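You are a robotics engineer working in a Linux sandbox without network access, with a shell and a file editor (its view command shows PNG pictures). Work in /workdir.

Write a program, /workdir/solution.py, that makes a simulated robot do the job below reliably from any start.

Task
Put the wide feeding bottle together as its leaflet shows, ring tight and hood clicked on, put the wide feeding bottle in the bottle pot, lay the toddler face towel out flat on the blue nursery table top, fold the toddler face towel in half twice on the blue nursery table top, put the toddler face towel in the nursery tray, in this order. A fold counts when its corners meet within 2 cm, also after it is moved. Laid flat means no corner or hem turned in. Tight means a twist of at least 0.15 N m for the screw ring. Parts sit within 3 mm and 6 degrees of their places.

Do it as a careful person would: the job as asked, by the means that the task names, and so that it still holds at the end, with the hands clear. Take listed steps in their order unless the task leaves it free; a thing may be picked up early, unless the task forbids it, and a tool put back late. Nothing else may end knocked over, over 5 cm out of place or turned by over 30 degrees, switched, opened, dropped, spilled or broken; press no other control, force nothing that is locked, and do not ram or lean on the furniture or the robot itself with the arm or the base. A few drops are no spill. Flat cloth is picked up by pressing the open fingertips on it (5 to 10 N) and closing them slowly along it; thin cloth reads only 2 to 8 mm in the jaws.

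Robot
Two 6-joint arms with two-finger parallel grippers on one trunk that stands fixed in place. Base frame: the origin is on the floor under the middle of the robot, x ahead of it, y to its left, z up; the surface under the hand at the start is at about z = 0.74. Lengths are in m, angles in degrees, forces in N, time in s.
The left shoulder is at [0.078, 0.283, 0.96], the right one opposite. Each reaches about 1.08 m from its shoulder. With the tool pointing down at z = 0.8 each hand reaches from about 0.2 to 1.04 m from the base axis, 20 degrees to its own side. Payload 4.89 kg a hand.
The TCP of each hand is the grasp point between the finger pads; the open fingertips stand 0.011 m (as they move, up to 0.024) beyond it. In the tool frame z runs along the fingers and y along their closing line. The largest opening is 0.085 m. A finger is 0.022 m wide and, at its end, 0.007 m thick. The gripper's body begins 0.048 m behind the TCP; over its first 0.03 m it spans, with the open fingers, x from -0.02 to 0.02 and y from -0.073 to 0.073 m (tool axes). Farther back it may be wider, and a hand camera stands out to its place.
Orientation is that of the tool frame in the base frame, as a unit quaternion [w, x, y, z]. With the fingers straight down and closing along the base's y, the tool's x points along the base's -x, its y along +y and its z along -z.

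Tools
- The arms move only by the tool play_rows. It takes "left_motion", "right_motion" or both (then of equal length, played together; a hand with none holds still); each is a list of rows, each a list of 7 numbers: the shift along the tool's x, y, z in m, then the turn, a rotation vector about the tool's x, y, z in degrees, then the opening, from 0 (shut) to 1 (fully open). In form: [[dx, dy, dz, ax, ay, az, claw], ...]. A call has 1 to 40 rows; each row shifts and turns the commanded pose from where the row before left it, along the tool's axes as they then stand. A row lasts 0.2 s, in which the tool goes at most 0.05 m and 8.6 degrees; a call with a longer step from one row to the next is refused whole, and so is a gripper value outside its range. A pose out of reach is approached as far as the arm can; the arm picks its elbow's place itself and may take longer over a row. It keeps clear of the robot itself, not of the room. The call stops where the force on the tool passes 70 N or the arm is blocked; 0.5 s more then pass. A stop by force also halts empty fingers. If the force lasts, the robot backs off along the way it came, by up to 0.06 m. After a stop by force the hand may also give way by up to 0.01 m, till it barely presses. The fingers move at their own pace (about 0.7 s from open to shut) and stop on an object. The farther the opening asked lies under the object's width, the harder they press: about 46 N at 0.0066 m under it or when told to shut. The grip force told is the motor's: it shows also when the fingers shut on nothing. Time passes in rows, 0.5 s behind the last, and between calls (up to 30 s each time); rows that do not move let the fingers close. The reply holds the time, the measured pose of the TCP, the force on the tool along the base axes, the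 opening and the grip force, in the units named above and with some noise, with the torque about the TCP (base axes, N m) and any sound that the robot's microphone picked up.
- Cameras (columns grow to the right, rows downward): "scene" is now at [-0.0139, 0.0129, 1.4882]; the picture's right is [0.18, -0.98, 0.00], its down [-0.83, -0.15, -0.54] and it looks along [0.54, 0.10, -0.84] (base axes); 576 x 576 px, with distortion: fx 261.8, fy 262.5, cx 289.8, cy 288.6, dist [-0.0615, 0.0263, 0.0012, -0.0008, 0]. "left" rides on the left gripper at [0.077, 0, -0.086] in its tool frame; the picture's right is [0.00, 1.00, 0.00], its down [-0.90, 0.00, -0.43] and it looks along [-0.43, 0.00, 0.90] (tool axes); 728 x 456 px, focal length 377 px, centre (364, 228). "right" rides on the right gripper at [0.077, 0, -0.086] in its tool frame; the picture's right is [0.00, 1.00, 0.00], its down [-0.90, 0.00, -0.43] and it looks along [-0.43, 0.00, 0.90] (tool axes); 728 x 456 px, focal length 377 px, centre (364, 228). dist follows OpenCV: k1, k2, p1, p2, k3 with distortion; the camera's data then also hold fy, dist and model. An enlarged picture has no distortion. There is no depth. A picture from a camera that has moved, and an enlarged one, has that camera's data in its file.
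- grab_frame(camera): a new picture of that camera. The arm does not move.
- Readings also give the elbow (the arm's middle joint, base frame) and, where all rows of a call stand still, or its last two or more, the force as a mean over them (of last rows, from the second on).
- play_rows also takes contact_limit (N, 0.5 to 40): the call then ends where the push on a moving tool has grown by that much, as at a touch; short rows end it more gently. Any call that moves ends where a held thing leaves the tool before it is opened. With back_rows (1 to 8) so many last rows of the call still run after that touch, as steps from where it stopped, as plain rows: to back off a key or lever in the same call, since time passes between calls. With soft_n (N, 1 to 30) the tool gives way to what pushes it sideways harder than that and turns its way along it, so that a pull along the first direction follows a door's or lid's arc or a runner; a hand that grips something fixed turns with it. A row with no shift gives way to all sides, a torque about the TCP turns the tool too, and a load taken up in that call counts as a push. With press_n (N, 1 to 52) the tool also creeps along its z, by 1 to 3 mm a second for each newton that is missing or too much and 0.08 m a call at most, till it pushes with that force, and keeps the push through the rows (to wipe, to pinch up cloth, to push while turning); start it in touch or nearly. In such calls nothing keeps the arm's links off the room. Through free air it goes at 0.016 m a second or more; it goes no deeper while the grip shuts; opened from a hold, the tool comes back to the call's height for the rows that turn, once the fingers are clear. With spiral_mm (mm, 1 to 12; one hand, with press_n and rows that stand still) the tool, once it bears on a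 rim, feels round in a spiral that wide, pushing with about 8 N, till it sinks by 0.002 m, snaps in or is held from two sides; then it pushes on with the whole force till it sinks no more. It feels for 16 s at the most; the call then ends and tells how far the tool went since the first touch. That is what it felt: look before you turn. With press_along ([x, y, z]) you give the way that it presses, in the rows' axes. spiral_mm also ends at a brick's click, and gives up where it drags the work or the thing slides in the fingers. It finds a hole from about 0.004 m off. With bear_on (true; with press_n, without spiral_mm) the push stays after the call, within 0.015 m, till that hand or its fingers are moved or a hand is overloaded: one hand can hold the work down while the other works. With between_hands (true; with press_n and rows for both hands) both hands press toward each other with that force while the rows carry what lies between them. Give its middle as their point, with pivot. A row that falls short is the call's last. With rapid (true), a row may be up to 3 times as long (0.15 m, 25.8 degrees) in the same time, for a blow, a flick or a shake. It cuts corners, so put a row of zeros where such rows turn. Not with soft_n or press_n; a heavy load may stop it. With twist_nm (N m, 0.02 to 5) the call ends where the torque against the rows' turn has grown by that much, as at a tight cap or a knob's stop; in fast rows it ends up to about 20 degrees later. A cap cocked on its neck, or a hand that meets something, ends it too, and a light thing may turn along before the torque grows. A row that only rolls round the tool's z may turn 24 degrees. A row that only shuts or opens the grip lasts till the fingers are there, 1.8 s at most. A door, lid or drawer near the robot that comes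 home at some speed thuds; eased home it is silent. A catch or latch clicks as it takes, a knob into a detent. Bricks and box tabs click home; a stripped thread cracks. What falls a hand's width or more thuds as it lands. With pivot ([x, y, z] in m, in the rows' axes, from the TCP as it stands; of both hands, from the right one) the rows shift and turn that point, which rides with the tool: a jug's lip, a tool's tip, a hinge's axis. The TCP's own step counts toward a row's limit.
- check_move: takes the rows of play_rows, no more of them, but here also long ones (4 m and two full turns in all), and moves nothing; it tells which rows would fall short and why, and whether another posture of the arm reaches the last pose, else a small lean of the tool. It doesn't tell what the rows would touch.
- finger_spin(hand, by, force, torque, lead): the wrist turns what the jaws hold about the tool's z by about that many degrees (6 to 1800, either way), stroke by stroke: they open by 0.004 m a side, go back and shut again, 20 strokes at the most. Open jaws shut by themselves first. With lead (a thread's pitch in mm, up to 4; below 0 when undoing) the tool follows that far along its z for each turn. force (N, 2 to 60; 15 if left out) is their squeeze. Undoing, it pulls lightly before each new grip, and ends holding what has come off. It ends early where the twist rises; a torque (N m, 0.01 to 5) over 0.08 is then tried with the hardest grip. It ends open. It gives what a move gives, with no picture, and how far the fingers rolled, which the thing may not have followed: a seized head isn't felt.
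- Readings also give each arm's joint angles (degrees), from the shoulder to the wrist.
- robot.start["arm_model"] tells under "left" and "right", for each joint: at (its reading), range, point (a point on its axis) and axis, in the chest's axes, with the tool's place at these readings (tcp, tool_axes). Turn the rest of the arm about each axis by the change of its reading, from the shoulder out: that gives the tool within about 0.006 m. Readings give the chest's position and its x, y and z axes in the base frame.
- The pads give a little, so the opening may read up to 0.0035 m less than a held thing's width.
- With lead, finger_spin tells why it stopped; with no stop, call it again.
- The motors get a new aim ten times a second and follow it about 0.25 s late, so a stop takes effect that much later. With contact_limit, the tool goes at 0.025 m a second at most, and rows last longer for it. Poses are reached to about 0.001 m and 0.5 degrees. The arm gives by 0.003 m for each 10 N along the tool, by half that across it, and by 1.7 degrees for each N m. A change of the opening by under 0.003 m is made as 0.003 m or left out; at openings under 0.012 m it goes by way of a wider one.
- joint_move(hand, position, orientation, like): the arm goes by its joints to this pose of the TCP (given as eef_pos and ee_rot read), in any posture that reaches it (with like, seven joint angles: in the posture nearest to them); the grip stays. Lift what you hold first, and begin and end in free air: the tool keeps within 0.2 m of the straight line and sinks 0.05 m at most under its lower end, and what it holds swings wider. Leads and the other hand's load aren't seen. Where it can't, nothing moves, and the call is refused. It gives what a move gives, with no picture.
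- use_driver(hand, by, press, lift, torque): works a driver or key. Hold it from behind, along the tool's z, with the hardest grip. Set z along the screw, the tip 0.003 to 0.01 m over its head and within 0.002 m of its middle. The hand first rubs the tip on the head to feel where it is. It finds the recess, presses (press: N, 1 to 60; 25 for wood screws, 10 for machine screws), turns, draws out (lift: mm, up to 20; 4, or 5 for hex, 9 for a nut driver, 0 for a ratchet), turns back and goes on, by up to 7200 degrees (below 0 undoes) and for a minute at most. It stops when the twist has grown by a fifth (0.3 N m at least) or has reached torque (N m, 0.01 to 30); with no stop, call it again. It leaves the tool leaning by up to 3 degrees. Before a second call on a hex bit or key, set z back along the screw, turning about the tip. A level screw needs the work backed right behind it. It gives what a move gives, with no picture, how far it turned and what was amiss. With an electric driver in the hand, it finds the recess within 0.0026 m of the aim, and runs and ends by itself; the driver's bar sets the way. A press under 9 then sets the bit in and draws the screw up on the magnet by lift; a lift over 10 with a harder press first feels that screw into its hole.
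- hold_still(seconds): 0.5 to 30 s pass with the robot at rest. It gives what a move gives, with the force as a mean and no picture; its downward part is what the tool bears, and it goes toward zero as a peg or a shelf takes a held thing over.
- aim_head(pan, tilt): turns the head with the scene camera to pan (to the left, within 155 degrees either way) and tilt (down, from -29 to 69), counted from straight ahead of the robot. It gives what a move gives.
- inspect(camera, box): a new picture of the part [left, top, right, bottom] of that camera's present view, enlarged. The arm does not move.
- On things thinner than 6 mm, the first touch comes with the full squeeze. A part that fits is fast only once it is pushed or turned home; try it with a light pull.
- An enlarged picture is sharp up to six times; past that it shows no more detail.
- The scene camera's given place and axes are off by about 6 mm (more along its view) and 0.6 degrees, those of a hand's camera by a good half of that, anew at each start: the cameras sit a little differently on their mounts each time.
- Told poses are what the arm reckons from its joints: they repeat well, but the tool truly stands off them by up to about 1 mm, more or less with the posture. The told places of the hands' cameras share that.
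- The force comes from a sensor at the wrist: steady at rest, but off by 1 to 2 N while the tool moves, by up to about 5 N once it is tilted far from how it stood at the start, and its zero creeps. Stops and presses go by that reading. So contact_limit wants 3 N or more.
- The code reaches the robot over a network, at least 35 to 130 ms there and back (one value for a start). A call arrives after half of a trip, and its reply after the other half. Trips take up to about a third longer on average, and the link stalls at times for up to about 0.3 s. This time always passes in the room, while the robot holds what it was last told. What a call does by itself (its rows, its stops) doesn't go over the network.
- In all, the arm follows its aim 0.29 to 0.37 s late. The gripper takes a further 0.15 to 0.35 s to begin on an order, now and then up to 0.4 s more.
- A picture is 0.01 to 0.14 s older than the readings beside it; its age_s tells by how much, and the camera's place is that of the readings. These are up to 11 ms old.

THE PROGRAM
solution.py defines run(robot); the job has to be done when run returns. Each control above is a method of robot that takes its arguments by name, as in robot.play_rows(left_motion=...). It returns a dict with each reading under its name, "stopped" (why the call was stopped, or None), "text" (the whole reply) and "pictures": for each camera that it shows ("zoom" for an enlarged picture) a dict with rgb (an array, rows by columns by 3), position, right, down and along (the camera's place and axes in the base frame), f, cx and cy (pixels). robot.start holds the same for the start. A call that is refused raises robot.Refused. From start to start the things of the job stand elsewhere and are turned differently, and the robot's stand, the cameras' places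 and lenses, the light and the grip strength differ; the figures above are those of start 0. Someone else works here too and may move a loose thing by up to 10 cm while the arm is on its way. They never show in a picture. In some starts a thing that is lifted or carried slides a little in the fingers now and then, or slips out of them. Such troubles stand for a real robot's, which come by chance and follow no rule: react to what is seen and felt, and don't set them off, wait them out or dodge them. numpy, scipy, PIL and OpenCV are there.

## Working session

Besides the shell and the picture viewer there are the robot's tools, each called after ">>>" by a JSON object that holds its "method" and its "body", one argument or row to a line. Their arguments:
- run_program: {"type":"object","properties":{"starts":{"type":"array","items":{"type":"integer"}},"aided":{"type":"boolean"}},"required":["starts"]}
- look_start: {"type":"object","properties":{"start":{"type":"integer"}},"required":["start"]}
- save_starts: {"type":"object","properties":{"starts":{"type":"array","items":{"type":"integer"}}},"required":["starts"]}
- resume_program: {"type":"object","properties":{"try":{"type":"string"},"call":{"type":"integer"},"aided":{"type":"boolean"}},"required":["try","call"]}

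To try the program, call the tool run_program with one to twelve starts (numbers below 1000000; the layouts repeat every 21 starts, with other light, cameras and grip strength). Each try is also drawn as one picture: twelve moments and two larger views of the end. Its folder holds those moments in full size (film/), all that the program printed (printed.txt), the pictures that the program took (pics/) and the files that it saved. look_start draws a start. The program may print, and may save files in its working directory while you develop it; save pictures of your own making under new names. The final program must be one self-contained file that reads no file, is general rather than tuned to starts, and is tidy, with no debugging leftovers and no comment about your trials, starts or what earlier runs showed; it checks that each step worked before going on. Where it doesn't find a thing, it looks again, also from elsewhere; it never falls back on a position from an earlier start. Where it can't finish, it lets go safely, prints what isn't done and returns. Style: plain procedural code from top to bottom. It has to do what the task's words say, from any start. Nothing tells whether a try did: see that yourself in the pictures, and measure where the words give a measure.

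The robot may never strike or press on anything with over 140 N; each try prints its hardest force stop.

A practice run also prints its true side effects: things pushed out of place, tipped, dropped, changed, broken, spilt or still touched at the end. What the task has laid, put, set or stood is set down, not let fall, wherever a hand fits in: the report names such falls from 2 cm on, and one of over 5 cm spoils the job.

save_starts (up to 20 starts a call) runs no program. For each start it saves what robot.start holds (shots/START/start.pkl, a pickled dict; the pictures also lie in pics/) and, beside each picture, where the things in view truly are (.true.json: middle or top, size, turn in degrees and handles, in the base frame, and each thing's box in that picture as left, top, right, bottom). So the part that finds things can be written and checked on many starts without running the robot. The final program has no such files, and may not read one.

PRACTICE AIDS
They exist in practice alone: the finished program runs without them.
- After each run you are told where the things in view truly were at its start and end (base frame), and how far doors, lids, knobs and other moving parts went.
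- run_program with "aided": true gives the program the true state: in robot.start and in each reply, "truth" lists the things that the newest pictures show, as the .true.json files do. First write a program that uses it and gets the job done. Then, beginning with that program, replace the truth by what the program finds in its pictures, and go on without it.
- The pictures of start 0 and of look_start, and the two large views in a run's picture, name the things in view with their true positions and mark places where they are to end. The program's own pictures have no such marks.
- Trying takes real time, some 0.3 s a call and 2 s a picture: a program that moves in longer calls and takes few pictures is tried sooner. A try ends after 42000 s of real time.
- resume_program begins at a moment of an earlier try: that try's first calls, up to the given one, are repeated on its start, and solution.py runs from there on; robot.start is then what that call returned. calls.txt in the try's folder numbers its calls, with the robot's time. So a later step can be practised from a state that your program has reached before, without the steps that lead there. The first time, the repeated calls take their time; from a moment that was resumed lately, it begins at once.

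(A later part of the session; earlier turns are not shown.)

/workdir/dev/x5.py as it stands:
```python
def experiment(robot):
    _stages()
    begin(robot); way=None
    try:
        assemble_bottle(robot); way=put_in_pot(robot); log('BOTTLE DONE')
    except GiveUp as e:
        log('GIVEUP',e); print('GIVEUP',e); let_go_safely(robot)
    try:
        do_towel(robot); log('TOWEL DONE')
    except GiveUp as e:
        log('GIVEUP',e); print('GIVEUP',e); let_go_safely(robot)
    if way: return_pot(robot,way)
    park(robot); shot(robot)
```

```bash
cd /workdir; cat dev/s1_head.py dev/s3_move.py dev/dbg.py dev/x5.py dev/e4.py
```

```text
"""Assembles the feeding bottle and stands it in its pot, then spreads the towel, folds it twice and trays it."""
from itertools import permutations, product

import cv2
import numpy as np
from scipy.ndimage import gaussian_filter1d, minimum_filter1d
from scipy.spatial.transform import Rotation

TABLE = 0.74
TABLE_DEPTH = 0.73
TABLE_THICK = 0.036
HANDS = ('left', 'right')
SIDE = {'left': 1, 'right': -1}
SHOULDER = {'left': np.array([0.02, 0.29]), 'right': np.array([0.02, -0.29])}
ARM_BASE = {'left': np.array([0.06, 0.42]), 'right': np.array([0.06, -0.42])}
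FULLY_OPEN = 0.085
FINGERS_DOWN = np.diag([-1.0, 1.0, -1.0])
TRAVEL = 0.925
AHEAD = np.array([0.65, 0.0])

# Hues as (log red/green, log blue/green), counted from the hue of the table top.
HUES = {'table': (0, 0), 'white': (0.21, -0.17), 'beige': (0.27, -0.32), 'yellow': (0.40, -0.78),
        'green': (-0.38, -0.50), 'blue': (-0.33, 0.31), 'pink': (0.75, 0.10), 'purple': (0.42, 0.42)}
# How much each hue speaks for a thing.
LOOKS = {'bottle': {'beige': 1, 'white': 0.7}, 'sleeve': {'green': 1}, 'vent': {'blue': 1}, 'teat': {'yellow': 1},
         'ring': {'pink': 1}, 'hood': {'white': 1}, 'pot': {'purple': 1}, 'tray': {'white': 1, 'beige': 1},
         'basket': {'green': 1, 'yellow': 1}, 'leaflet': {'white': 1, 'beige': 1, 'green': 1, 'pink': 1}}
# Round things by their profile of (height, radius); oblong things by half length, half width and height.
ROUND = {
    'bottle': [(0, 0.028), (0.011, 0.028), (0.078, 0.025), (0.105, 0.018)],
    'sleeve': [(0, 0.0285), (0.032, 0.029)],
    'vent': [(0, 0.0135), (0.013, 0.018), (0.016, 0.018), (0.021, 0.009)],
    'teat': [(0, 0.016), (0.003, 0.017), (0.036, 0.005), (0.040, 0.003)],
    'ring': [(0, 0.0245), (0.010, 0.025), (0.022, 0.0225)],
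    'hood': [(0, 0.024), (0.022, 0.025), (0.052, 0.0125)],
    'pot': [(0, 0.036), (0.060, 0.040)],
}
OBLONG = {'leaflet': (0.0, 0.210, 0.265), 'tray': (0.110, 0.105, 0.035), 'basket': (0.125, 0.110, 0.045)}
LEAFLET_LEAN = 0.5

# For each part, in the leaflet's order: the height of the grasp point over its foot, the gap to come with, the gap
# that centres it, what the jaws read when they hold it, and the height of its foot on the standing bottle.
PARTS = {
    'bottle': {'hold': 0.110, 'wide': 0.074, 'snug': 0.033, 'reads': (0.031, 0.041)},
    'sleeve': {'hold': 0.024, 'wide': 0.078, 'snug': 0.054, 'reads': (0.015, 0.046), 'seat': 0.011},
    'vent': {'hold': 0.032, 'wide': 0.056, 'snug': 0.033, 'reads': (0.031, 0.039), 'seat': 0.0925},
    'teat': {'hold': 0.034, 'wide': 0.050, 'snug': 0.020, 'reads': (0.008, 0.026), 'seat': 0.110},
    'ring': {'hold': 0.022, 'wide': 0.070, 'snug': 0.046, 'reads': (0.044, 0.053), 'seat': 0.100},
    'hood': {'hold': 0.034, 'wide': 0.070, 'snug': 0.046, 'reads': (0.044, 0.053), 'seat': 0.107},
}
SLIDE = 0.03            # how far a part may have slid down in the jaws
PITCH = 0.003
THREAD = 750            # how far the ring turns from the start of its thread until it is tight

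TOWEL = (0.265, 0.332)
CLOTH = TABLE + 0.003   # the top of one layer
HANG = 1.17             # the height from which the towel hangs clear of the table
HANDS_APART = 0.142
PINCH_GAP = 0.065
INSET = 0.018           # how far from the side hem a corner is pinched
FLAP = 0.045            # how much of the hem is gathered in the jaws
LANDS = 0.026           # how far beyond the hand that hem comes to lie when it is let go
SKEW = 0.014            # half of how far the second fold pushes its inner layer out
# For a fold of one layer and of two: the height of the hand as it lets go, and how much further on than the length of
# the gathered flap the hem then comes to lie.
LANDING = {1: (0.039, -0.015), 2: (0.052, 0.009)}

READING = {}    # the newest readings
AIM = {}        # for each hand, what it was last told: x, y, z, yaw, tilt, lean and the gap of the jaws
PLACE = {}      # for each thing that stands on the table: x, y and yaw
SCENE = {}      # the head camera's last picture and its offset, and the extent of the table top
HELD = {}       # for each hand that holds a part: its name and the height of the grasp point over its foot
MOUNTED = []    # the parts that are on the bottle


class GiveUp(Exception):
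    """A step could not be done."""


# ---------------------------------------------------------------- moving

def tool_axes(pose):
    return Rotation.from_euler('ZYX', pose[3:6], degrees=True).as_matrix() @ FINGERS_DOWN


def tcp(hand):
    return np.array(READING[hand + '_eef_pos'], float)


def jaws(hand):
    return READING[hand + '_opening']


def measured_pose(hand, like):
    """The pose that the hand reads, with the whole turns of the yaw and the gap taken from a like pose."""
    axes = Rotation.from_quat(np.roll(READING[hand + '_ee_rot'], -1)).as_matrix()
    yaw, tilt, lean = Rotation.from_matrix(axes @ FINGERS_DOWN).as_euler('ZYX', degrees=True)
    return np.array([*tcp(hand), like[3] + (yaw - like[3] + 180) % 360 - 180, tilt, lean, like[6]])


def reach(hand, xy):
    return np.linalg.norm(np.asarray(xy)[..., :2] - ARM_BASE[hand], axis=-1)


def to(xy=None, z=None, yaw=None, gap=None, tilt=0.0, lean=0.0, step=0.048, turn=8.2):
    """The end of one leg of a hand's way; what is left out stays as it is. Step and turn are the most for a row."""
    x, y, tilt, lean = (None,) * 4 if xy is None else (xy[0], xy[1], tilt, lean)
    return {'pose': np.array([x, y, z, yaw, tilt, lean, gap], float), 'step': step, 'turn': turn}


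def ways_for(legs):
    """The poses, row by row, of the hands that the legs name; within a leg the hands keep time with each other."""
    ways = {hand: [AIM[hand]] for hand in HANDS if any(hand in leg for leg in legs)}
    for leg in legs:
        changes, count = {}, 1
        for hand, way in ways.items():
            end = leg.get(hand, to())
            change = changes[hand] = np.nan_to_num(end['pose'] - way[-1])
            count = max(count, np.linalg.norm(change[:3]) / end['step'], np.abs(change[3:6]).sum() / end['turn'])
        count = int(np.ceil(count - 1e-6))
        for hand, way in ways.items():
            start = way[-1]
            way += [start + changes[hand] * np.r_[[row / count] * 6, 1] for row in range(1, count + 1)]
    return ways


def row_between(before, after):
    axes = tool_axes(before)
    shift = axes.T @ (after[:3] - before[:3])
    turn = Rotation.from_matrix(axes.T @ tool_axes(after)).as_rotvec(degrees=True)
    if abs(turn[2]) > 8.5 and np.linalg.norm(shift) < 3e-4:
        shift[:2] = turn[:2] = 0
    return np.round([*shift, *turn, np.clip(after[6] / FULLY_OPEN, 0, 1)], 7).tolist()


def keep_track(hand, way, stopped, press):
    """Works out where the commanded pose stands after a call, since the next rows count from there."""
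    way = np.array(way)
    if stopped:
        fine = np.stack([np.interp(np.arange(0, len(way) - 0.99, 0.02), range(len(way)), part) for part in way.T], 1)
        misses = np.linalg.norm(fine[:, :3] - tcp(hand), axis=1)
        misses += np.abs((fine[:, 3] - measured_pose(hand, way[0])[3] + 180) % 360 - 180) * 0.001
        AIM[hand] = fine[misses.argmin()]
        AIM[hand][6] = way[max(1, int(np.ceil(misses.argmin() * 0.02)))][6]
    else:
        AIM[hand] = way[-1]
    now = measured_pose(hand, AIM[hand])
    astray = np.linalg.norm(now[:3] - AIM[hand][:3]) > 0.0025 or np.abs(now[3:6] - AIM[hand][3:6]).max() > 1.2
    moved = np.ptp(way[:, :3], axis=0).max() > 0
    if press:
        AIM[hand][2] = now[2] - 0.00044 * press
    elif stopped and ('measured' in stopped or astray):
        AIM[hand] = now
    elif moved and astray and np.linalg.norm(READING[hand + '_contact_force']) < 4:
        AIM[hand] = now


def play(robot, legs, **options):
    """Plays legs, each a dict of ends by hand. Gives the reason if the robot stopped early."""
    ways = ways_for(legs)
    for first in range(0, len(next(iter(ways.values()))) - 1, 40):
        pieces = {hand: way[first:first + 41] for hand, way in ways.items()}
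        rows = {hand + '_motion': [row_between(*pair) for pair in zip(piece, piece[1:])]
                for hand, piece in pieces.items()}
        READING.update(robot.play_rows(**rows, **options))
        if READING['stopped']:
            break
    for hand, piece in pieces.items():
        keep_track(hand, piece, READING['stopped'], options.get('press_n'))
    return READING['stopped']


def go(robot, hand, *ends, **options):
    return play(robot, [{hand: end} for end in ends], **options)


def line_up(robot, hand, xy, z=None):
    """Takes out what the hand's reading is still off from a place."""
    for _ in range(2):
        off = np.r_[xy, tcp(hand)[2] if z is None else z] - tcp(hand)
        if np.linalg.norm(off) > 0.0008:
            go(robot, hand, to(AIM[hand][:2] + off[:2], AIM[hand][2] + off[2]), to())


def rest_of(hand):
    return to((0.45, 0.52 * SIDE[hand]), 1.06, 0, step=0.1, turn=18)


def park(robot, hands=HANDS):
    """Takes empty hands up and aside, out of the other's way and of the head camera's view."""
    hands = [hand for hand in hands if np.linalg.norm(AIM[hand][:3] - rest_of(hand)['pose'][:3]) > 0.02]
    low = {hand: to(z=TRAVEL) for hand in hands if AIM[hand][2] < TRAVEL - 0.005}
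    if low:
        play(robot, [low])
    if hands:
        play(robot, [{hand: rest_of(hand) for hand in hands}], rapid=True)


def travel(robot, hand, xy, yaw, gap=None, z=TRAVEL):
    """Brings a hand over a place, high enough to clear everything on the table."""
    park(robot, [other for other in HANDS if other != hand])
    rise = [to(z=z)] if AIM[hand][2] < z - 0.005 else []
    if hand in HELD:
        return go(robot, hand, *rise, to(xy, z, yaw), to())
    return go(robot, hand, *rise, to(), to(xy, z, yaw, gap, step=0.09, turn=20), to(), rapid=True)


# ---------------------------------------------------------------- looking

def camera_shift(picture, hand):
    """How far a hand's camera sits off its given place, in the tool's axes, by where it shows the open finger pads."""
    edges = [((0.008, 0, 0.0105), (-0.008, 0, 0.0105), (0, -1, 0)), ((-0.011, 0, 0.005), (-0.011, 0, -0.018), (0, -1, 0)),
             ((0.011, 0.002, 0.009), (0.011, 0.006, 0.009), (0, 0, 1)), ((0.011, 0.007, 0.007), (0.011, 0.007, 0.002), (0, 1, 0))]
    rims = np.array([[np.linspace(first, last, 8) + (0, jaws(hand) / 2, 0) + way * np.array(out)
                      for first, last, out in edges] for way in (0.0007, -0.0007)]).reshape(2, -1, 3)
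    axes = tool_axes(AIM[hand])
    rims = tcp(hand) + np.concatenate([rims, rims * (1, -1, 1)], 1) @ axes.T
    light = cv2.GaussianBlur(np.log(picture['rgb'].max(2) + np.float32(8)), (0, 0), 1.0)
    best = np.zeros(3)
    for step, count in ((0.001, 10), (0.00025, 5)):
        shifts = best + step * (np.indices((2 * count + 1,) * 3).reshape(3, -1).T - count)
        points = rims - (shifts @ axes.T)[:, None, None]
        at = np.round(pixels(picture, points[..., :2], points[..., 2:])).astype(int)
        outside, inside = np.moveaxis(light[at[..., 1].clip(0, len(light) - 1), at[..., 0]], 1, 0)
        best = shifts[np.minimum(outside - inside, 0.6).sum(1).argmax()]
    return best


def hand_view(robot, hand, centre=None, half=0.22, z=TABLE):
    picture = robot.grab_frame(camera=hand)['pictures'][hand]
    picture = dict(picture, position=picture['position'] + tool_axes(AIM[hand]) @ SCENE[hand])
    return plan_view(picture, tcp(hand)[:2] if centre is None else centre, half, 0.001, z)


def corrected(picture):
    return dict(picture, position=picture['position'] + np.r_[SCENE['offset'], 0])


def enlarged(robot, centre, half):
    """The head camera's enlarged picture of a square on the table."""
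    picture = corrected(SCENE['picture'])
    at = pixels(picture, grid(centre, half, 2 * half).reshape(-1, 2), TABLE)
    side = min(np.ptp(at, axis=0).max(), len(picture['rgb']) - 2)
    low = np.clip((at.min(0) + at.max(0) - side) / 2, 0, len(picture['rgb']) - 1 - side)
    box = [int(value) for value in (*low, *(low + side))]
    return corrected(robot.inspect(camera='scene', box=box)['pictures']['zoom'])


def loose_things():
    return [name for name in ROUND if name not in MOUNTED and name not in [held[0] for held in HELD.values()]]


def survey(robot):
    """Finds the table and the things on it with the head camera, and gives its view."""
    park(robot)
    SCENE['picture'] = robot.grab_frame(camera='scene')['pictures']['scene']
    view = plan_view(corrected(SCENE['picture']), AHEAD, 0.8, 0.002)
    if 'edge' not in SCENE:
        trace_table(view)
    for name in OBLONG:
        if name not in PLACE or outline_fit(view, name, PLACE[name][None, :2], PLACE[name][2:], blur=0.006)[0] < 0.3:
            fit, xy, yaw = find_anywhere(view, name)
            if fit > 0.35:
                PLACE[name] = np.r_[xy, yaw]
    between = [PLACE[name][:2] for name in ('tray', 'basket') if name in PLACE]
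    middle = SCENE['middle'] = np.mean(between, 0) - (0.04, 0) if len(between) == 2 else AHEAD
    close = view if 'bottle' in MOUNTED else plan_view(enlarged(robot, middle - (0, 0.04), 0.36), middle, 0.5, 0.0015)
    for name in loose_things():
        fit, xy, _ = find_anywhere(close, name)
        if fit < 0.5 and close is not view:
            fit, xy, _ = max((fit, xy, 0), find_anywhere(view, name), key=lambda found: found[0])
        if fit > 0.4:
            PLACE[name] = np.r_[xy, 0]
    return view


def glance(robot, hand, wanted):
    """Brings the places of the loose things that a hand's camera sees up to date; tells if the wanted one is there."""
    view = hand_view(robot, hand)
    seen = {}
    for name in loose_things():
        fit, xy = find_near(view, name, PLACE[name][:2], 0.033) if name in PLACE else (0, None)
        if fit < 0.55:
            fit, xy, _ = find_anywhere(view, name)
            fit -= 0.1
        if fit >= 0.55:
            seen[name] = xy
    shifts = [xy - PLACE[name][:2] for name, xy in seen.items() if name in PLACE]
    shifts = [shift for shift in shifts if np.linalg.norm(shift) < 0.04]
    if shifts and not SCENE['offset'].any():
        SCENE['offset'] = np.median(shifts, 0) + 1e-9
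        for place in [SCENE['edge'], SCENE['middle'], *PLACE.values()]:
            place[:2] += SCENE['offset']
    PLACE.update({name: np.r_[xy, 0] for name, xy in seen.items()})
    return wanted in seen


def search(robot, name):
    """Looks for a thing with the head camera, and then from above with each hand."""
    PLACE.pop(name, None)
    if not HELD:
        survey(robot)
    back = PLACE['leaflet'][0] - 0.12 if 'leaflet' in PLACE else 0.55
    for x, y in ((back, 0.0), (back - 0.22, 0.0), (back - 0.05, 0.25), (back - 0.22, 0.25), (back - 0.22, -0.28),
                 (back, -0.28)):
        if name in PLACE:
            return
        hand = min(HELD or HANDS, key=lambda one: reach(one, (x, y)))
        if reach(hand, (x, y)) < 0.84:
            travel(robot, hand, (x, y), 0, FULLY_OPEN, 0.99)
            glance(robot, hand, name)
< truncated lines 312-496 >
...)); sync(h,True); show(h,f'roll {a} {kw}'); return r
    roll(200,20,press_n=8); rep('ring_turned')
    H=np.array([0.55,-0.05,0.98]); Q=down(-75,-80)
    z0=pose(h)[0][2]-TABLE
    CMD[h]=(CMD[h][0],down(yaw_of(h)))
    go(robot,h,([*B,TABLE+z0+0.015],None),step=0.005)
    resync(robot,h); rep('lifted')
    top=H+[0,0,z0-0.062]
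    go2(robot,[(H-0.12*Q[:,2]+[0,0,0.03],Q,0.085),(H-0.07*Q[:,2],None)],[([*B,top[2]],None),(top,down(-100))])
    snap(robot,'left','holder_view')
    go(robot,'left',(H,None),step=0.02)
    grip(robot,'left',0); show(h)
    zoom_at(robot,top-[0,0,0.04],'two_hands_zoom',0.13)
    for k in range(5):
        grip(robot,h,0.062); roll(-(130-yaw_of(h)),23.5); grip(robot,h,0)
        r=roll(240,12,0.003,twist_nm=0.25); show('left')
        if r['stopped']: break
    rep('tight')
    CMD[h]=(CMD[h][0],down(yaw_of(h)))
    go(robot,'left',(None,None,0.085),(H-0.09*Q[:,2],None),(H-0.15*Q[:,2]+[0,0,0.05],None),(PARK['left'],down()))
    go(robot,h,([*B,here(h)[2]],down()),([*B,TABLE+z0+0.005],None))
    go(robot,h,([*B,TABLE+z0-0.02],None),step=0.003,contact_limit=4); resync(robot,h); B[:]=pose(h)[0][:2]
    go(robot,h,(None,None,0.07),([*B,0.93],None),(None,None)); rep('stood')
    off=fetch('teat hood',0.04,0.07,0.047,0,0)
    over(off,0.945); rep('hood_over')
    go(robot,h,([*here(h)[:2],0.87],None),step=0.003,contact_limit=5); rep('hood_down')
    r=note(robot.play_rows(right_motion=[[0,0,0,0,0,0,0]]*4,press_n=40)); show(h,'pressed'); sync(h); zh=here(h)[2]; CMD[h]=(CMD[h][0]-[0,0,0.017],CMD[h][1])
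    go(robot,h,([*here(h)[:2],zh+0.03],None),step=0.015); resync(robot,h); show(h); rep('hood_lifted')
    P=T['bottle pot'][:2]
    go(robot,h,([*here(h)[:2],zh+0.09],None),([*P,zh+0.09],None),(None,None)); rep('pot_over')
    go(robot,h,([*P,zh-0.01],None),step=0.005,contact_limit=4)
    go(robot,h,(None,None,0.075),([*P,0.98],None),(None,None)); rep('pot_in')
    zoom_at(robot,[*P,0.82],'pot_zoom',0.12)

def clear_parts(robot):
    tray=np.array(truth('nursery tray')['centre'])
    go2(robot,[(PARK['left'],down())],[(None,down())],step=0.14,rapid=True)
    for i,n in enumerate(PARTS):
        t=truth(n); c=np.array(t['centre'][:2]); h='right' if reach('right',c)<0.88 else 'left'
        if h=='left': go(robot,'right',(PARK['right'],None),step=0.14,rapid=True)
        z=max(0.765,t['foot_top_z'][1]-0.015)
        go(robot,h,([*c,0.90],None,0.085),(None,None),([*c,z],None,None,0.07),(None,None),step=0.14,rapid=True)
        grip(robot,h,0)
        d=[tray[0]-0.2+0.06*i,tray[1]-0.22] if h=='right' else [0.5+0.05*i,0.78+tray[1]+0.3-0.05]
        go(robot,h,([*c,0.92],None),([*d,0.92],None),([*d,z+0.01],None),(None,None,0.085),(None,None),(None,None),(None,None),(None,None),([*d,0.92],None),step=0.14,rapid=True)
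        if h=='left': go(robot,'left',(PARK['left'],None),step=0.14,rapid=True)
    go(robot,'right',(PARK['right'],None),step=0.14,rapid=True)

def unit(v): v=np.array(v,float); return v/np.linalg.norm(v)
def outline(pic,M):
    g=np.arange(-0.32,0.32,0.001); X,Y=np.meshgrid(M[0]+g,M[1]+g,indexing='ij')
    uv=proj(pic,np.stack([X,Y,X*0+0.743],-1)).astype(np.float32)
    im=cv2.GaussianBlur(cv2.remap(pic['rgb'],uv[...,0],uv[...,1],cv2.INTER_LINEAR).astype(np.float32),(0,0),1)
    r,gr,b=im[...,0],im[...,1],im[...,2]
    m=((r-b)>0.3*(r+b)+3)&(r>0.95*gr)&(gr>0.55*r)
    c=max(cv2.findContours(m.astype(np.uint8),cv2.RETR_EXTERNAL,cv2.CHAIN_APPROX_NONE)[0],key=cv2.contourArea)
    P=c[:,0,::-1]*0.001-0.32+M[:2]
    s=np.r_[0,np.cumsum(np.linalg.norm(np.diff(np.vstack([P,P[:1]]),axis=0),axis=1))]; t=np.arange(0,s[-1],0.002)
    P=np.stack([np.interp(t,s[:-1],P[:,i],period=s[-1]) for i in (0,1)],1)
    if (P[:,0]*np.roll(P[:,1],-1)-P[:,1]*np.roll(P[:,0],-1)).sum()<0: P=P[::-1]
    a=np.roll(P,-12,0)-P; b=np.roll(P,12,0)-P
    ang=np.degrees(np.arctan2(a[:,0]*b[:,1]-a[:,1]*b[:,0],(a*b).sum(1)))%360
    n=len(P); out=[]
    for i in range(n):
        if ang[i]<135 and ang[i]<=ang[np.arange(i-10,i+11)%n].min() and not any(np.linalg.norm(o['p']-P[i])<0.01 for o in out):
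            out.append(dict(p=P[i],e=[unit(P[(i+20)%n]-P[(i+3)%n]),unit(P[(i-20)%n]-P[(i-3)%n])],ang=ang[i]))
    return P,out,cv2.contourArea(c)*1e-6
AWAY={'left':[0.45,0.45,1.0],'right':[0.45,-0.35,1.0]}
def hands(robot,paths,tag='',step=0.048,**kw):
    r=play(robot,{h:rows_for(h,paths[h],step) for h in paths},**kw)
    for h in paths: show(h,tag)
    return r
def together(robot,pts,tag='',step=0.048,**kw):
    rows={h:[] for h in pts[0]}
    for w in pts:
        n=1
        for h in w:
            keep=CMD[h],CL[h]; n=max(n,len(rows_for(h,[w[h]],step))); CMD[h],CL[h]=keep
        for h in w:
            p,R=CMD[h]; q=p if w[h][0] is None else np.array(w[h][0]); Q=R if w[h][1] is None else w[h][1]
            rv=Rot.from_matrix(R.T@Q).as_rotvec()
            for i in range(1,n+1): rows[h]+=rows_for(h,[(p+(q-p)*i/n,R@Rot.from_rotvec(rv*i/n).as_matrix(),*w[h][2:3])],0.0481)[:99]
    r=play(robot,rows,**kw)
    for h in rows: show(h,tag)
    return r
def look(robot,name,M):
    hands(robot,{h:[([*here(h)[:2],max(0.9,here(h)[2])],None),(AWAY[h],down(-45 if h=='left' else 45))] for h in AWAY if np.linalg.norm(here(h)-AWAY[h])>0.02} or {'left':[(None,None)]},step=0.09,rapid=True)
    pic=zoom_at(robot,M,name,0.3); t=truth('toddler face towel'); C=np.array(t['own_corners'])
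    print('TOWEL',name,t['own_corners'],t['lies_open'],t['top_z'])
    P,cs,area=outline(pic,M)
    for c in cs:
        d=np.linalg.norm(C[:,:2]-c['p'],axis=1); c['k']=int(d.argmin()) if d.min()<0.025 and C[d.argmin(),2]<0.762 else None
        if c['k'] is not None: c['p']=C[c['k'],:2]; c['alone']=np.sort(np.linalg.norm(C[:,:2]-c['p'],axis=1))[1]>0.035
    print('area',round(area,4),[(c['k'],np.round(c['p'],3).tolist(),round(c['ang'])) for c in cs])
    return C,cs,t['lies_open'],P
def yaw_closing(h,n):
    y=np.degrees(np.arctan2(-n[0],n[1])); mid=-70 if h=='left' else 70
    return (y-mid+90)%180-90+mid
def pinch(robot,spots,w,f=7,name='pinch',top=0.772):
    together(robot,[{h:([*here(h)[:2],max(here(h)[2],0.87)],None) for h in spots},{h:([*s[0],0.87],down(s[1]),w) for h,s in spots.items()},{h:([*s[0],0.81],None) for h,s in spots.items()},{h:(None,None) for h in spots}])
    for h in spots: snap(robot,h,name+'_pre_'+h)
    hands(robot,{h:[([*s[0],top],None,None,0.02)] for h,s in spots.items()})
    n=8
    play(robot,{h:[[0,0,0,0,0,0,w/0.085]]*2+[[0,0,0,0,0,0,w/0.085*(1-(i+1)/n)] for i in range(n)]+[[0,0,0,0,0,0,0]] for h in spots},press_n=f)
    for h in spots: CL[h]=0.; show(h,f'pinched w={w}'); snap(robot,h,name+'_'+h)
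    hands(robot,{h:[([*here(h)[:2],here(h)[2]+0.025],None,None,0.0125),(None,None),(None,None)] for h in spots})
    for h in spots: sync(h)
    return all(S[h+'_opening']>0.0015 for h in spots)
def let_go(robot,hs,w,press):
    if press:
        n=5
        play(robot,{h:[[0,0,0,0,0,0,0]]*2+[[0,0,0,0,0,0,w/0.085*(i+1)/n] for i in range(n)] for h in hs},press_n=press)
        for h in hs: CL[h]=w/0.085; show(h,'opened')
    else: hands(robot,{h:[(None,None,w)] for h in hs})
    hands(robot,{h:[([*here(h)[:2],here(h)[2]+0.03],None,None,0.015),([*here(h)[:2],0.88],None)] for h in hs})
    for h in hs: sync(h)
def drag_lay(robot,h,M,L,name):
    s=1 if h=='left' else -1
    a=np.array([M[0]-0.02,M[1]+s*(L/2-0.0)]); z=TABLE+0.022+L+0.03
    go(robot,h,([*here(h)[:2],min(z,1.02)],None),([*a,z],down(-s*45)),(None,None),(None,None))
    zoom_at(robot,[*a,0.95],name+'_hang',0.3); t=truth('toddler face towel'); print('HANG',t['own_corners'],t['lies_open'])
    L=min(L,z-0.022-min(c[2] for c in t['own_corners']))
    a2=np.array([M[0]-0.02,M[1]+s*(L/2+0.01)])
    go(robot,h,([*a2,TABLE+0.022+L+0.01],None),([a2[0],a2[1]-s*0.3*L,TABLE+0.022+0.78*L],None,None,0.035),([a2[0],a2[1]-s*(L+0.01),TABLE+0.032],None,None,0.035))
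    let_go(robot,[h],0.05,0)
def towel_exp(robot,sid):
    V={2:0,12:1,13:2,16:3,17:4,18:5,19:6,20:7,10:8}[sid]
    b,w=[(0.025,0.06),(0.035,0.06),(0.015,0.07),(0.03,0.075)][V%4]; a=0.018
    t=truth('toddler face towel'); c=np.array(t['centre']); top=t['top_z']
    tb=[t for t in S['truth'] if t['name']=='blue nursery table top'][0]['top']
    tray=truth('nursery tray'); bas=truth('small towel basket')
    M=np.array([tb[0]-0.14,(tray['centre'][1]+bas['centre'][1])/2,0.74]); print('M',M,'b,w',b,w)
    clear_parts(robot)
    L='left'
    if V%2:
        for dz in (0.02,0.035,0.05):
            go(robot,L,([*c[:2],0.9],down(),0.06),([*c[:2],top-dz+0.016],None,None,0.025)); grip(robot,L,0)
            if S['left_opening']>0.0015: break
        drag_lay(robot,L,M,0.34,'heap')
    else:
        pinch(robot,{L:(c[:2],0)},0.06,name='heap',top=0.795); drag_lay(robot,L,M,0.26,'heap')
    good=0; fails=0
    for it in range(6):
        C,cs,op,P=look(robot,f'look{it}',M)
        if op>0.97 and good: break
        real=[c for c in cs if c['k'] is not None and c['alone']]
        pairs=[(p,q) for p in real for q in real if (p['k']-q['k'])%2 and p['p'][1]>q['p'][1] and np.linalg.norm(p['p']-q['p'])>0.2]
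        bb,ww=(b,w) if not fails else (0.04,0.075)
        if pairs:
            p,q=min(pairs,key=lambda s:abs(s[0]['ang']-88)+abs(s[1]['ang']-88)-30*abs(unit(s[0]['p']-s[1]['p'])[1]))
            u=unit(p['p']-q['p']); spots={}
            n=np.array([u[1],-u[0]]); side=np.sign((P.mean(0)-p['p'])@n); n*=side
            for h,c,s in (('left',p,-1),('right',q,1)):
                e=max(c['e'],key=lambda e:s*e@u); m=np.array([e[1],-e[0]]); m*=np.sign(m@(c['e'][0]+c['e'][1]))
                spots[h]=(c['p']+e*(a if c['ang']>70 else 0.03)+m*(bb if c['ang']>70 else 0.012),yaw_closing(h,m))
            if not pinch(robot,spots,ww,name=f'pair{it}'):
                fails+=1; let_go(robot,spots,0.05,0); continue
            fails=0
            x0=M[0]+side*0.13; z=TABLE+0.33; D=0.24
            mid=(here('left')+here('right'))[:2]/2
            together(robot,[{h:([*(mid+(here(h)[:2]-mid)*0.97),0.95],None) for h in spots},{h:([x0,M[1]+s*D/2,z],down(-s*90)) for h,s in (('left',1),('right',-1))}],step=0.04)
            together(robot,[{h:([x0,M[1]+s*0.142,z],None) for h,s in (('left',1),('right',-1))}],step=0.003,contact_limit=3,tag='stretch')
            D=here('left')[1]-here('right')[1]-(0.012 if S['stopped'] else 0.004); print('width',D)
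            zoom_at(robot,[x0,M[1],0.92],f'pair{it}_hang',0.3); t=truth('toddler face towel'); print('HANG',t['own_corners'],t['lies_open'])
            together(robot,[{h:([x,M[1]+s*D/2,zz],None) for h,s in (('left',1),('right',-1))} for x,zz in ((x0,TABLE+0.295),(x0-side*0.08,TABLE+0.235),(x0-side*0.25,TABLE+0.05),(x0-side*0.26,TABLE+0.032))],step=0.03)
            let_go(robot,spots,ww,4 if V%3 else 0); good+=1
        else:
            c=min(real or cs,key=lambda c:abs(c['ang']-85)+(0 if c['k'] is None else 2000*(C[c['k'],2]-0.743)))
            h='left' if c['p'][1]>M[1]-0.05 else 'right'
            e,m=c['e']; m=np.array([e[1],-e[0]]); m*=np.sign(m@(c['e'][0]+c['e'][1]))
            if not pinch(robot,{h:(c['p']+e*a+m*bb,yaw_closing(h,m))},ww,name=f'one{it}'):
                fails+=1; let_go(robot,[h],0.05,0); continue
            fails=0
            drag_lay(robot,h,M,0.39,f'one{it}')
    else:
        C,cs,op,P=look(robot,'look6',M)
        if op<0.9: return
    Q=C[:,:2]; k=min(range(4),key=lambda k:(Q[k]+Q[(k+1)%4])[0]*(1 if V%2 else -1))
    src=[k,(k+1)%4]; dst=[(k+3)%4,(k+2)%4]
    if Q[src[0],1]<Q[src[1],1]: src=src[::-1]; dst=dst[::-1]
    if V in (2,5):
        k=max(range(4),key=lambda k:(Q[k]+Q[(k+1)%4])[1]); src=[k,(k+1)%4]; dst=[(k+3)%4,(k+2)%4]
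        if Q[src[0],0]<Q[src[1],0]: src=src[::-1]; dst=dst[::-1]
    def fold(spots,ends,name,bb,ww):
        for k in range(2):
            if pinch(robot,spots,ww,name=name+str(k)): break
            let_go(robot,spots,ww,4); ww=0.078
        st={h:here(h)[:2] for h in spots}; span=np.mean([np.linalg.norm(ends[h]-st[h]) for h in spots])
        together(robot,[{h:([*(st[h]+(ends[h]-st[h])*f),TABLE+0.034+hh*0.105],None) for h in spots} for f,hh in ((0.12,0.5),(0.35,0.9),(0.6,0.9),(0.88,0.5),(1,0))],step=0.02)
        zoom_at(robot,M,name+'_held',0.3); print('HELD',truth('toddler face towel')['own_corners'])
        let_go(robot,spots,0.05,0)
    spots={}; ends={}
    for h,i,j,o in (('left',src[0],dst[0],src[1]),('right',src[1],dst[1],src[0])):
        e=unit(Q[o]-Q[i]); m=unit(Q[j]-Q[i])
        spots[h]=(Q[i]+e*a+m*b,yaw_closing(h,m)); ends[h]=Q[j]+e*a-m*(b+w/2-0.015)
    fold(spots,ends,'foldA',b,w)
    C,cs,op,P=look(robot,'folded1',M); Q=C[:,:2]; print('GAPS',[np.round(Q[i]-Q[j],3).tolist() for i,j in zip(src,dst)],'along',np.round(m,2))
    m=unit(Q[dst[1]]-Q[dst[0]]); e=np.array([m[1],-m[0]]); e*=np.sign(e@(P.mean(0)-Q[dst[0]])); wid=((P-Q[dst[0]])@e).max(); print('strip',wid)
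    if V in (2,5):
        hs=['right','left']
        spots={h:(Q[dst[0]]+e*d+m*b,yaw_closing(h,m)) for h,d in zip(hs,(0.012,0.135))}
        for h in hs:
            o=spots[other(h)][0]-spots[h][0]; y=spots[h][1]
            if np.array([-np.cos(np.radians(y)),-np.sin(np.radians(y))])@o>0: spots[h]=(spots[h][0],y+(180 if h=='right' else -180))
        ends={h:Q[dst[1]]+e*d-m*(b+w/2-0.015) for h,d in zip(hs,(0.012,0.135))}
        together(robot,[{h:([*(s[0]+(s[0]-spots[other(h)][0])*0.6),0.9],down(s[1]/2)) for h,s in spots.items()},{h:(None,down(s[1])) for h,s in spots.items()}])
    else:
        spots={'left':(Q[dst[0]]+e*0.07+m*b,yaw_closing('left',m))}; ends={'left':Q[dst[1]]+e*0.07-m*(b+w/2-0.015)}
    fold(spots,ends,'foldB',b,w)
    C,cs,op,P=look(robot,'folded2',M); Q=C[:,:2]; print('GAPS',np.round(Q-Q[dst[1]],3).tolist(),'along',np.round(m,2))
    K=Q[dst[1]]; ext=((K-P)@m).max(); print('extent',ext)
    mode=V%3
    spot=K+e*0.07-m*{0:ext-0.02,1:0.025,2:0.075}[mode]; body={0:m,1:-m,2:m}[mode]
    h='right'; y=yaw_closing(h,m)
    pinch(robot,{h:(spot,y)},0.075,name='stack',top=0.785)
    T=np.array(tray['centre'][:2]); ty=np.radians((tray['yaw']+45)%90-45); v=np.array([-np.sin(ty),np.cos(ty)]); v*=np.sign(v@body)
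    y2=y+np.degrees(np.arctan2(body[0]*v[1]-body[1]*v[0],body@v))
    go(robot,h,([*(spot+body*0.04),0.86],None,None,0.02),([*(spot+body*0.04),0.95],None,None,0.03),([*(T+v*0.05),0.95],down(y2),None,0.03),(None,None))
    zoom_at(robot,[*T,0.85],'stack_hang',0.2); print('HANG',truth('toddler face towel')['own_corners'])
    if mode==2: go(robot,h,([*T,0.85],None),([*T,0.785],None),step=0.015)
    else: go(robot,h,([*(T+v*0.06),0.90],None),([*(T+v*0.02),0.865],None),([*(T-v*0.05),0.785],None),step=0.015)
    let_go(robot,[h],0.075,4 if V>3 else 0)
    C,cs,op,P=look(robot,'in_tray',np.r_[T,0.74]); print('GAPS',np.round(C-C[dst[1]],3).tolist())

def run(robot):
    begin(robot)
    sid=start_id(); print('start',sid)
    try:
        if sid in (0,6,3): bottle_exp(robot,sid)
        else: towel_exp(robot,sid)
    except Exception:
        import traceback; print(traceback.format_exc()); raise
    print('wall',time.strftime('%H:%M:%S'))
```

```bash
cd /workdir; sed -n 222,240p dev/s3_move.py; cat dev/dbg.py dev/x5.py; cat dev/s9_run.py; cat dev/s2_vision.py
```

```text
    if not HELD:
        survey(robot)
    back = PLACE['leaflet'][0] - 0.12 if 'leaflet' in PLACE else 0.55
    for x, y in ((back, 0.0), (back - 0.22, 0.0), (back - 0.05, 0.25), (back - 0.22, 0.25), (back - 0.22, -0.28),
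                 (back, -0.28)):
        if name in PLACE:
            return
        hand = min(HELD or HANDS, key=lambda one: reach(one, (x, y)))
        if reach(hand, (x, y)) < 0.84:
            travel(robot, hand, (x, y), 0, FULLY_OPEN, 0.99)
            glance(robot, hand, name)
    if name not in PLACE:
        raise GiveUp(f'the {name} is not to be seen')




# ================= development harness =================
import pickle as _pk, time as _tm, sys as _sys, traceback as _tb
from PIL import Image as _Im
_T0=_tm.time()
def log(*a):
    with open('log.txt','a') as f: f.write(' '.join(str(x) for x in a)+'\n')
def _where():
    f=_sys._getframe(2); out=[]
    while f:
        n=f.f_code.co_name
        if n not in ('go','play','run','call','_run','<module>','assemble_bottle','wrapped') and f.f_code.co_filename==_where.__code__.co_filename: out.append(f'{n}:{f.f_lineno}' if len(out)<1 else n)
        f=f.f_back
    return '<'.join(out[:3])
def _r(v,k=1000): return ','.join(f'{x*k:.1f}'.rstrip('0').rstrip('.') for x in np.ravel(v))
_SHORT={'wide feeding bottle':'bottle','grip sleeve':'sleeve','air vent':'vent','amber teat':'teat','screw ring':'ring','teat hood':'hood','bottle pot':'pot'}
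TRUTH={}
class _Spy:
    def __init__(s,robot): s.r=robot; s.start=robot.start; s.Refused=robot.Refused; s.n=0; s.old={}
    def __getattr__(s,name):
        def call(**k):
            w=_where(); r=getattr(s.r,name)(**k); s.n+=1
            if r.get('pictures') and name in ('grab_frame','inspect'):
                p=next(iter(r['pictures'].values())); f=f"{s.n:03d}_{k['camera'][0]}_"+'_'.join(x.split(':')[0] for x in w.split('<')[1:])
                _Im.fromarray(p['rgb']).save(f+'.jpg',quality=92); _pk.dump((p,r.get('truth'),{'AIM':dict(AIM),'PLACE':dict(PLACE),'offset':SCENE.get('offset'),'edge':SCENE.get('edge'),'shift':{h:SCENE.get(h) for h in HANDS},'R':{a:b for a,b in READING.items() if a!='pictures'}}),open(f+'.pkl','wb'))
                new=[]
                for t in r.get('truth') or []:
                    if 'centre' in t: TRUTH[t['name']]=t
                    if t['name'] in _SHORT and 'centre' in t:
                        v=np.r_[t['centre'],t['tilt']/1000]; o=s.old.get(t['name'])
                        if o is None or np.abs(v-o).max()>0.0011: new.append(f"{_SHORT[t['name']]}({_r(v)})"); s.old[t['name']]=v
                    if 'own_corners' in t:
                        v=np.array(t['own_corners']); o=s.old.get('towel')
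                        if o is None or np.abs(v-o).max()>0.0011: new.append('towel '+' '.join(f'({_r(c)})' for c in v)+f" open {t['lies_open']}"); s.old['towel']=v
                log(f'#{s.n} PIC {f}',*new)
            elif 'time' in r:
                hs=[h for h in HANDS if k.get(h+'_motion')] or list(HANDS); o={a:b for a,b in k.items() if 'motion' not in a and a!='rapid'}
                ex=[l[:70] for l in r['text'].split('\n') if l.startswith('heard')]
                st=(r['stopped'] or '').split(';')[0].replace('stopped in ','').replace('the force on the tool changed by as much as was asked','touch')
                log(f"#{s.n} {r['time']:.0f}s {w}",*[f"{h[0].upper()}({_r(r[h+'_eef_pos'])}) o{r[h+'_opening']*1000:.1f} F({_r(r[h+'_contact_force'],1)})"+(f" T({_r(r[h+'_wrist_torque'],100)})" if o else '') for h in hs],o or '',st,*ex)
            return r
        return call
def _trace(name,fmt):
    inner=globals()[name]
    def wrapped(*a,**k):
        r=inner(*a,**k); t=fmt(r,*a,**k)
        if t: log('   ',name,t)
        return r
    globals()[name]=wrapped
_trace('find_near',lambda r,v,n,xy,*a,**k: f'{n} {r[0]:.2f} d({_r(r[1]-xy)})' if _sys._getframe(2).f_code.co_name!='glance' else '')
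_trace('glance',lambda r,ro,h,w: f'{w} {r} '+' '.join(f'{n}({_r(p[:2].round(3))})' for n,p in PLACE.items() if n in ROUND))
_trace('survey',lambda r,ro: ' '.join(f'{n}({_r(p[:2].round(3))})' for n,p in PLACE.items()))
_trace('look_at_towel',lambda r,*a: f'area {r[1]:.4f} '+' '.join(f"({_r(c['tip'].round(3))}|{c['angle']:.0f}|{-c['doubt']:.1f})" for c in r[2]))
_trace('best_corners',lambda r,*a: 'none' if not r else ' '.join(f"{h[0]}({_r(c['tip'].round(3))})" for h,c in r.items()))
_trace('corner_below',lambda r,ro,h,e,*a: 'none' if not r else f"d({_r(r['tip']-e)}) {r['angle']:.0f}")
_trace('outermost',lambda r,c,w: f"({_r(r)}) way({_r(w,100)})")
_trace('hang_up',lambda r,*a: f'{r[0]} {r[1]:.3f}')
_trace('towel_place',lambda r,d,w,*a: f'{d:.3f}x{w:.3f} at ({_r(r[0].round(3))}) yaw {r[1]} room {r[2]*1000:.0f} run {r[3]*1000:.0f}' if _sys._getframe(2).f_code.co_name=='lift_and_lay' else '')
_trace('box_of',lambda r,o: f"{_r(np.linalg.norm(r[[2,1]]-r[0],axis=1))} fill {cv2.contourArea(o.astype(np.float32))/np.linalg.norm(r[[2,1]]-r[0],axis=1).prod():.2f}" if _sys._getframe(2).f_code.co_name in('folded_box','flat_corners') else '')
for _n in('fold_lengthwise','fold_across','put_in_tray','way_aside'): _trace(_n,lambda r,*a: f'=> {r}'.replace('array',''))
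def shot(robot,hands=()):
    robot.inspect(camera='scene',box=[190,150,450,410])
    for h in hands: hand_view(robot,h)
def _stages():
    global pinch,let_go
    p0,l0=pinch,let_go
    def pinch(robot,grips,*a,**k):
        r=p0(robot,grips,*a,**k)
        if _sys._getframe(1).f_code.co_name not in('grip_corners','pull_from_heap'): shot(robot,grips)
        return r
    def let_go(robot,hands,*a,**k):
        if _sys._getframe(1).f_code.co_name in('swing_over','put_in_tray'): shot(robot,hands)
        return l0(robot,hands,*a,**k)
_run=run
def run(robot):
    try: (globals().get('experiment') or _run)(_Spy(robot))
    except Exception: log(_tb.format_exc()); print(_tb.format_exc()[-300:])
    log('END wall',round(_tm.time()-_T0))
def experiment(robot):
    _stages()
    begin(robot); way=None
    try:
        assemble_bottle(robot); way=put_in_pot(robot); log('BOTTLE DONE')
    except GiveUp as e:
        log('GIVEUP',e); print('GIVEUP',e); let_go_safely(robot)
    try:
        do_towel(robot); log('TOWEL DONE')
    except GiveUp as e:
        log('GIVEUP',e); print('GIVEUP',e); let_go_safely(robot)
    if way: return_pot(robot,way)
    park(robot); shot(robot)


# ---------------------------------------------------------------- the job

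def begin(robot):
    READING.update(robot.start)
    for hand in HANDS:
        AIM[hand] = measured_pose(hand, [0, 0, 0, 0, 0, 0, FULLY_OPEN])
        SCENE[hand] = camera_shift(robot.start['pictures'][hand], hand)
    SCENE['offset'] = np.zeros(2)
    survey(robot)


def let_go_safely(robot):
    """Lowers whatever the hands hold till it rests, and opens them."""
    for hand in HANDS:
        if AIM[hand][6] < 0.001:
            go(robot, hand, to(z=TABLE + (HELD[hand][1] - 0.005 if hand in HELD else 0.04), step=0.005), contact_limit=4)
            release(robot, hand, FULLY_OPEN)


def run(robot):
    to_do = ['putting the bottle together', 'standing it in the pot', 'spreading, folding and traying the towel']
    try:
        begin(robot)
        assemble_bottle(robot)
        del to_do[0]
        way = put_in_pot(robot)
        to_do = to_do[1:] + ['sliding the pot back'] * bool(way)
        do_towel(robot)
        del to_do[0]
        if way:
            return_pot(robot, way)
    except (GiveUp, robot.Refused) as trouble:
        print(f'Stopped: {trouble}. Not done: {"; ".join(to_do)}.')
        let_go_safely(robot)
    park(robot)
# ---------------------------------------------------------------- pictures

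def unit(vector):
    return np.asarray(vector, float) / max(np.linalg.norm(vector), 1e-9)


def heading(degrees):
    angle = np.radians(degrees)
    return np.stack([np.cos(angle), np.sin(angle)], -1)


def turned(points, degrees):
    cos, sin = heading(degrees)
    return np.asarray(points) @ np.array([[cos, sin], [-sin, cos]])


def grid(centre, half, cell):
    steps = np.arange(-half, half + cell / 2, cell)
    return np.stack(np.meshgrid(centre[0] + steps, centre[1] + steps, indexing='ij'), -1)


def pixels(picture, xy, z):
    """Where the points xy at the height z lie in the picture."""
    xy = np.asarray(xy, float)
    ray = np.concatenate([xy, np.broadcast_to(z, xy.shape[:-1] + (1,))], -1) - picture['position']
    depth = np.maximum(ray @ picture['along'], 1e-3)
    x, y = ray @ picture['right'] / depth, ray @ picture['down'] / depth
    if 'dist' in picture:
        k1, k2, p1, p2 = picture['dist'][:4]
        r = x * x + y * y
        gain = 1 + k1 * r + k2 * r * r
        x, y = x * gain + 2 * p1 * x * y + p2 * (r + 2 * x * x), y * gain + p1 * (r + 2 * y * y) + 2 * p2 * x * y
    return np.stack([picture['cx'] + picture['f'] * x, picture['cy'] + picture.get('fy', picture['f']) * y], -1)


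def plan_view(picture, centre, half, cell, z=TABLE):
    """The picture laid out on a level plane (rows along x, columns along y), each cell named by its hue."""
    at = pixels(picture, grid(centre, half, cell), z).astype(np.float32)
    rgb = cv2.remap(cv2.GaussianBlur(picture['rgb'].astype(np.float32), (0, 0), 0.8), at[..., 0], at[..., 1],
                    cv2.INTER_LINEAR)
    logs = np.log(rgb + 2)
    hue = logs[..., ::2] - logs[..., 1:2]
    red, green, blue = np.moveaxis(rgb, -1, 0)
    cloth = (red - blue > 0.3 * (red + blue) + 3) & (red > 0.95 * green) & (green > 0.55 * red)
    seen = green > 0
    if not seen.any():
        raise GiveUp('a camera shows nothing of the table')
    blueness = hue[..., 1] - hue[..., 0]
    lit = seen & (green >= 0.5 * np.percentile(green[seen], 70))
    table = lit & (np.abs(blueness - np.percentile(blueness[lit], 88, method='nearest')) < 0.13)
    hue -= np.median(hue[table], 0)
    light = logs[..., 1] - np.median(logs[table, 1])
    label = np.argmin([np.square(hue - np.float32(own)).sum(-1) for own in HUES.values()], 0)
    label[~seen | (np.isin(label, (1, 2)) & (light < -0.65))] = -1
    return {'label': label, 'light': light, 'cloth': cloth, 'corner': np.asarray(centre[:2]) - half, 'cell': cell,
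            'eye': picture['position']}


def mask_of(view, weights):
    return np.float32([weights.get(hue, 0) for hue in HUES] + [0])[view['label']]


def sample(view, image, xy):
    """The values of an image that has the cells of the view, at the points xy."""
    cells = np.round((np.asarray(xy) - view['corner']) / view['cell']).astype(int)
    return image[np.clip(cells[..., 0], 0, image.shape[0] - 1), np.clip(cells[..., 1], 0, image.shape[1] - 1)]


def outline_model(name):
    """Outward normals round a thing and, for each, the points (x, y, height) that may make its outline there."""
    if name in ROUND:
        normals = heading(np.arange(0, 360, 12))
        return normals, np.array([[[*normal * radius, height] for height, radius in ROUND[name]]
                                  for normal in normals])
    length, width, height = OBLONG[name]
    if name == 'leaflet':
        edge = [((-1, 0), [(0, y, 0)]) for y in np.linspace(-0.95, 0.95, 16) * width]
        edge += [((0, side), [(LEAFLET_LEAN * z, side * width, z)]) for side in (-1, 1)
                 for z in (0.01, 0.02, 0.03, 0.04, 0.05)]
    else:
        rim = [((side, 0), (side * length, part * width)) for side in (-1, 1) for part in np.linspace(-0.8, 0.8, 7)]
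        rim += [((0, side), (part * length, side * width)) for side in (-1, 1) for part in np.linspace(-0.8, 0.8, 7)]
        edge = [(normal, [(*xy, height), (*(np.array(xy) - 0.005 * np.array(normal)), 0)]) for normal, xy in rim]
    return np.array([normal for normal, _ in edge], float), np.array([points for _, points in edge])


def outline_fit(view, name, spots, yaws=(0,), lift=0.0, blur=0.002):
    """The spot and yaw at which the thing's outline best parts its own hues from the rest, and how well (0 to 1)."""
    own = cv2.GaussianBlur(mask_of(view, LOOKS[name]), (0, 0), 0.7 * blur / view['cell'])
    normals, points = outline_model(name)
    eye = view['eye']
    stretch = ((eye[2] - TABLE) / (eye[2] - TABLE - lift - points[..., 2]))[..., None]
    best = (-1.0, spots[0], 0)
    for yaw in yaws:
        out = turned(normals, yaw)
        shadow = eye[:2] + (spots[:, None, None] + turned(points[..., :2], yaw) - eye[:2]) * stretch
        outermost = np.argmax((shadow * out[:, None]).sum(-1), -1)
        edge = np.take_along_axis(shadow, outermost[..., None, None], 2)[:, :, 0]
        score = (sample(view, own, edge - blur * out) - sample(view, own, edge + blur * out)).mean(1)
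        score += 0.25 * (sample(view, own, edge - 2.5 * blur * out) - sample(view, own, edge + 2.5 * blur * out)).mean(1)
        if score.max() / 1.1 > best[0]:
            best = (score.max() / 1.1, spots[score.argmax()], yaw)
    return best


def find_in(view, name, spots, yaws=(0,), lift=0.0, step=0.004, blur=0.002):
    """Looks for a thing at the given spots, which lie a step apart; gives how well it fits, its place and its yaw."""
    if len(spots) == 0:
        return 0.0, np.zeros(2), 0
    _, xy, yaw = outline_fit(view, name, spots, yaws, lift, max(step, blur))
    yaws = yaw + np.arange(-6, 7, 1.5) if len(yaws) > 1 else yaws
    return outline_fit(view, name, grid(xy, 1.5 * step, step / 6).reshape(-1, 2), yaws, lift, blur)


def gap_to(name, xy):
    """How far the points xy lie outside the footprint of a thing; behind the leaflet's foot counts as inside."""
    offset = turned(np.asarray(xy) - PLACE[name][:2], -PLACE[name][2])
    if name in ROUND:
        return np.linalg.norm(offset, axis=-1) - max(radius for _, radius in ROUND[name])
    beyond = np.abs(offset) - OBLONG[name][:2]
    if name == 'leaflet':
        beyond[..., 0] = -offset[..., 0]
    return np.linalg.norm(np.maximum(beyond, 0), axis=-1) + np.minimum(beyond.max(-1), 0)


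def height_of(name):
    return max(height for height, _ in ROUND[name]) if name in ROUND else OBLONG[name][2]


def inside_table(xy):
    """How far the points xy lie inside the front and back edges of the table top."""
    depth = (np.asarray(xy) - SCENE['edge'][:2]) @ heading(SCENE['edge'][2])
    return np.minimum(depth, TABLE_DEPTH - depth)


def trace_table(view):
    """Finds the table's front edge from the line where its front face parts from what lies before it."""
    top = cv2.blur(mask_of(view, {'table': 1}), (3, 3))
    starts = np.stack(np.broadcast_arrays(np.arange(0.1, 0.6, 0.002), 0.0), -1)[:, None]
    best = (0.25, None)
    for yaw in np.arange(-15, 16):
        line = starts + np.linspace(-0.3, 0.3, 40)[:, None] * heading(yaw + 90)
        score = np.mean([sample(view, top, line + (step, 0)) - sample(view, top, line - (step, 0))
                         for step in (0.003, 0.008, 0.02)], (0, 2))
        if score.max() > best[0]:
            best = (score.max(), np.r_[starts[score.argmax(), 0], yaw])
    if best[1] is None:
        raise GiveUp('the table top is not in view')
    SCENE['edge'] = best[1]
    SCENE['edge'][0] += (best[1][0] - view['eye'][0]) * TABLE_THICK / (view['eye'][2] - TABLE)


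def find_anywhere(view, name):
    """Looks for a thing wherever it could stand: near its hues, on the table and not inside a larger thing."""
    half = view['cell'] * (len(view['label']) - 1) / 2
    step = 0.005 if name in ROUND else 0.012
    spots = grid(view['corner'] + half, half, step).reshape(-1, 2)
    size = round((0.07 if name in ROUND else 0.3) / view['cell'])
    for weights, least in ((LOOKS[name], 0.02 if name in ROUND else 0.15), ({'table': 1}, 0.1)):
        spots = spots[sample(view, cv2.blur(mask_of(view, weights), (size, size)), spots) > least]
    spots = spots[inside_table(spots) > 0.012]
    for other in [*OBLONG, 'bottle'][:4 if name == 'hood' else 3]:
        if other != name and other in PLACE:
            spots = spots[gap_to(other, spots) > 0.012]
    if name in ROUND:
        return find_in(view, name, spots, step=step, blur=1.5 * view['cell'])
    yaws = np.arange(-24, 25, 6) if name == 'leaflet' else np.arange(-90, 90, 9)
    return find_in(view, name, spots, yaws, step=step, blur=0.004)


def find_near(view, name, xy, within=0.012, lift=0.0):
    return find_in(view, name, grid(xy, within, 0.003).reshape(-1, 2), lift=lift, step=0.003, blur=0.0015)[:2]
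```

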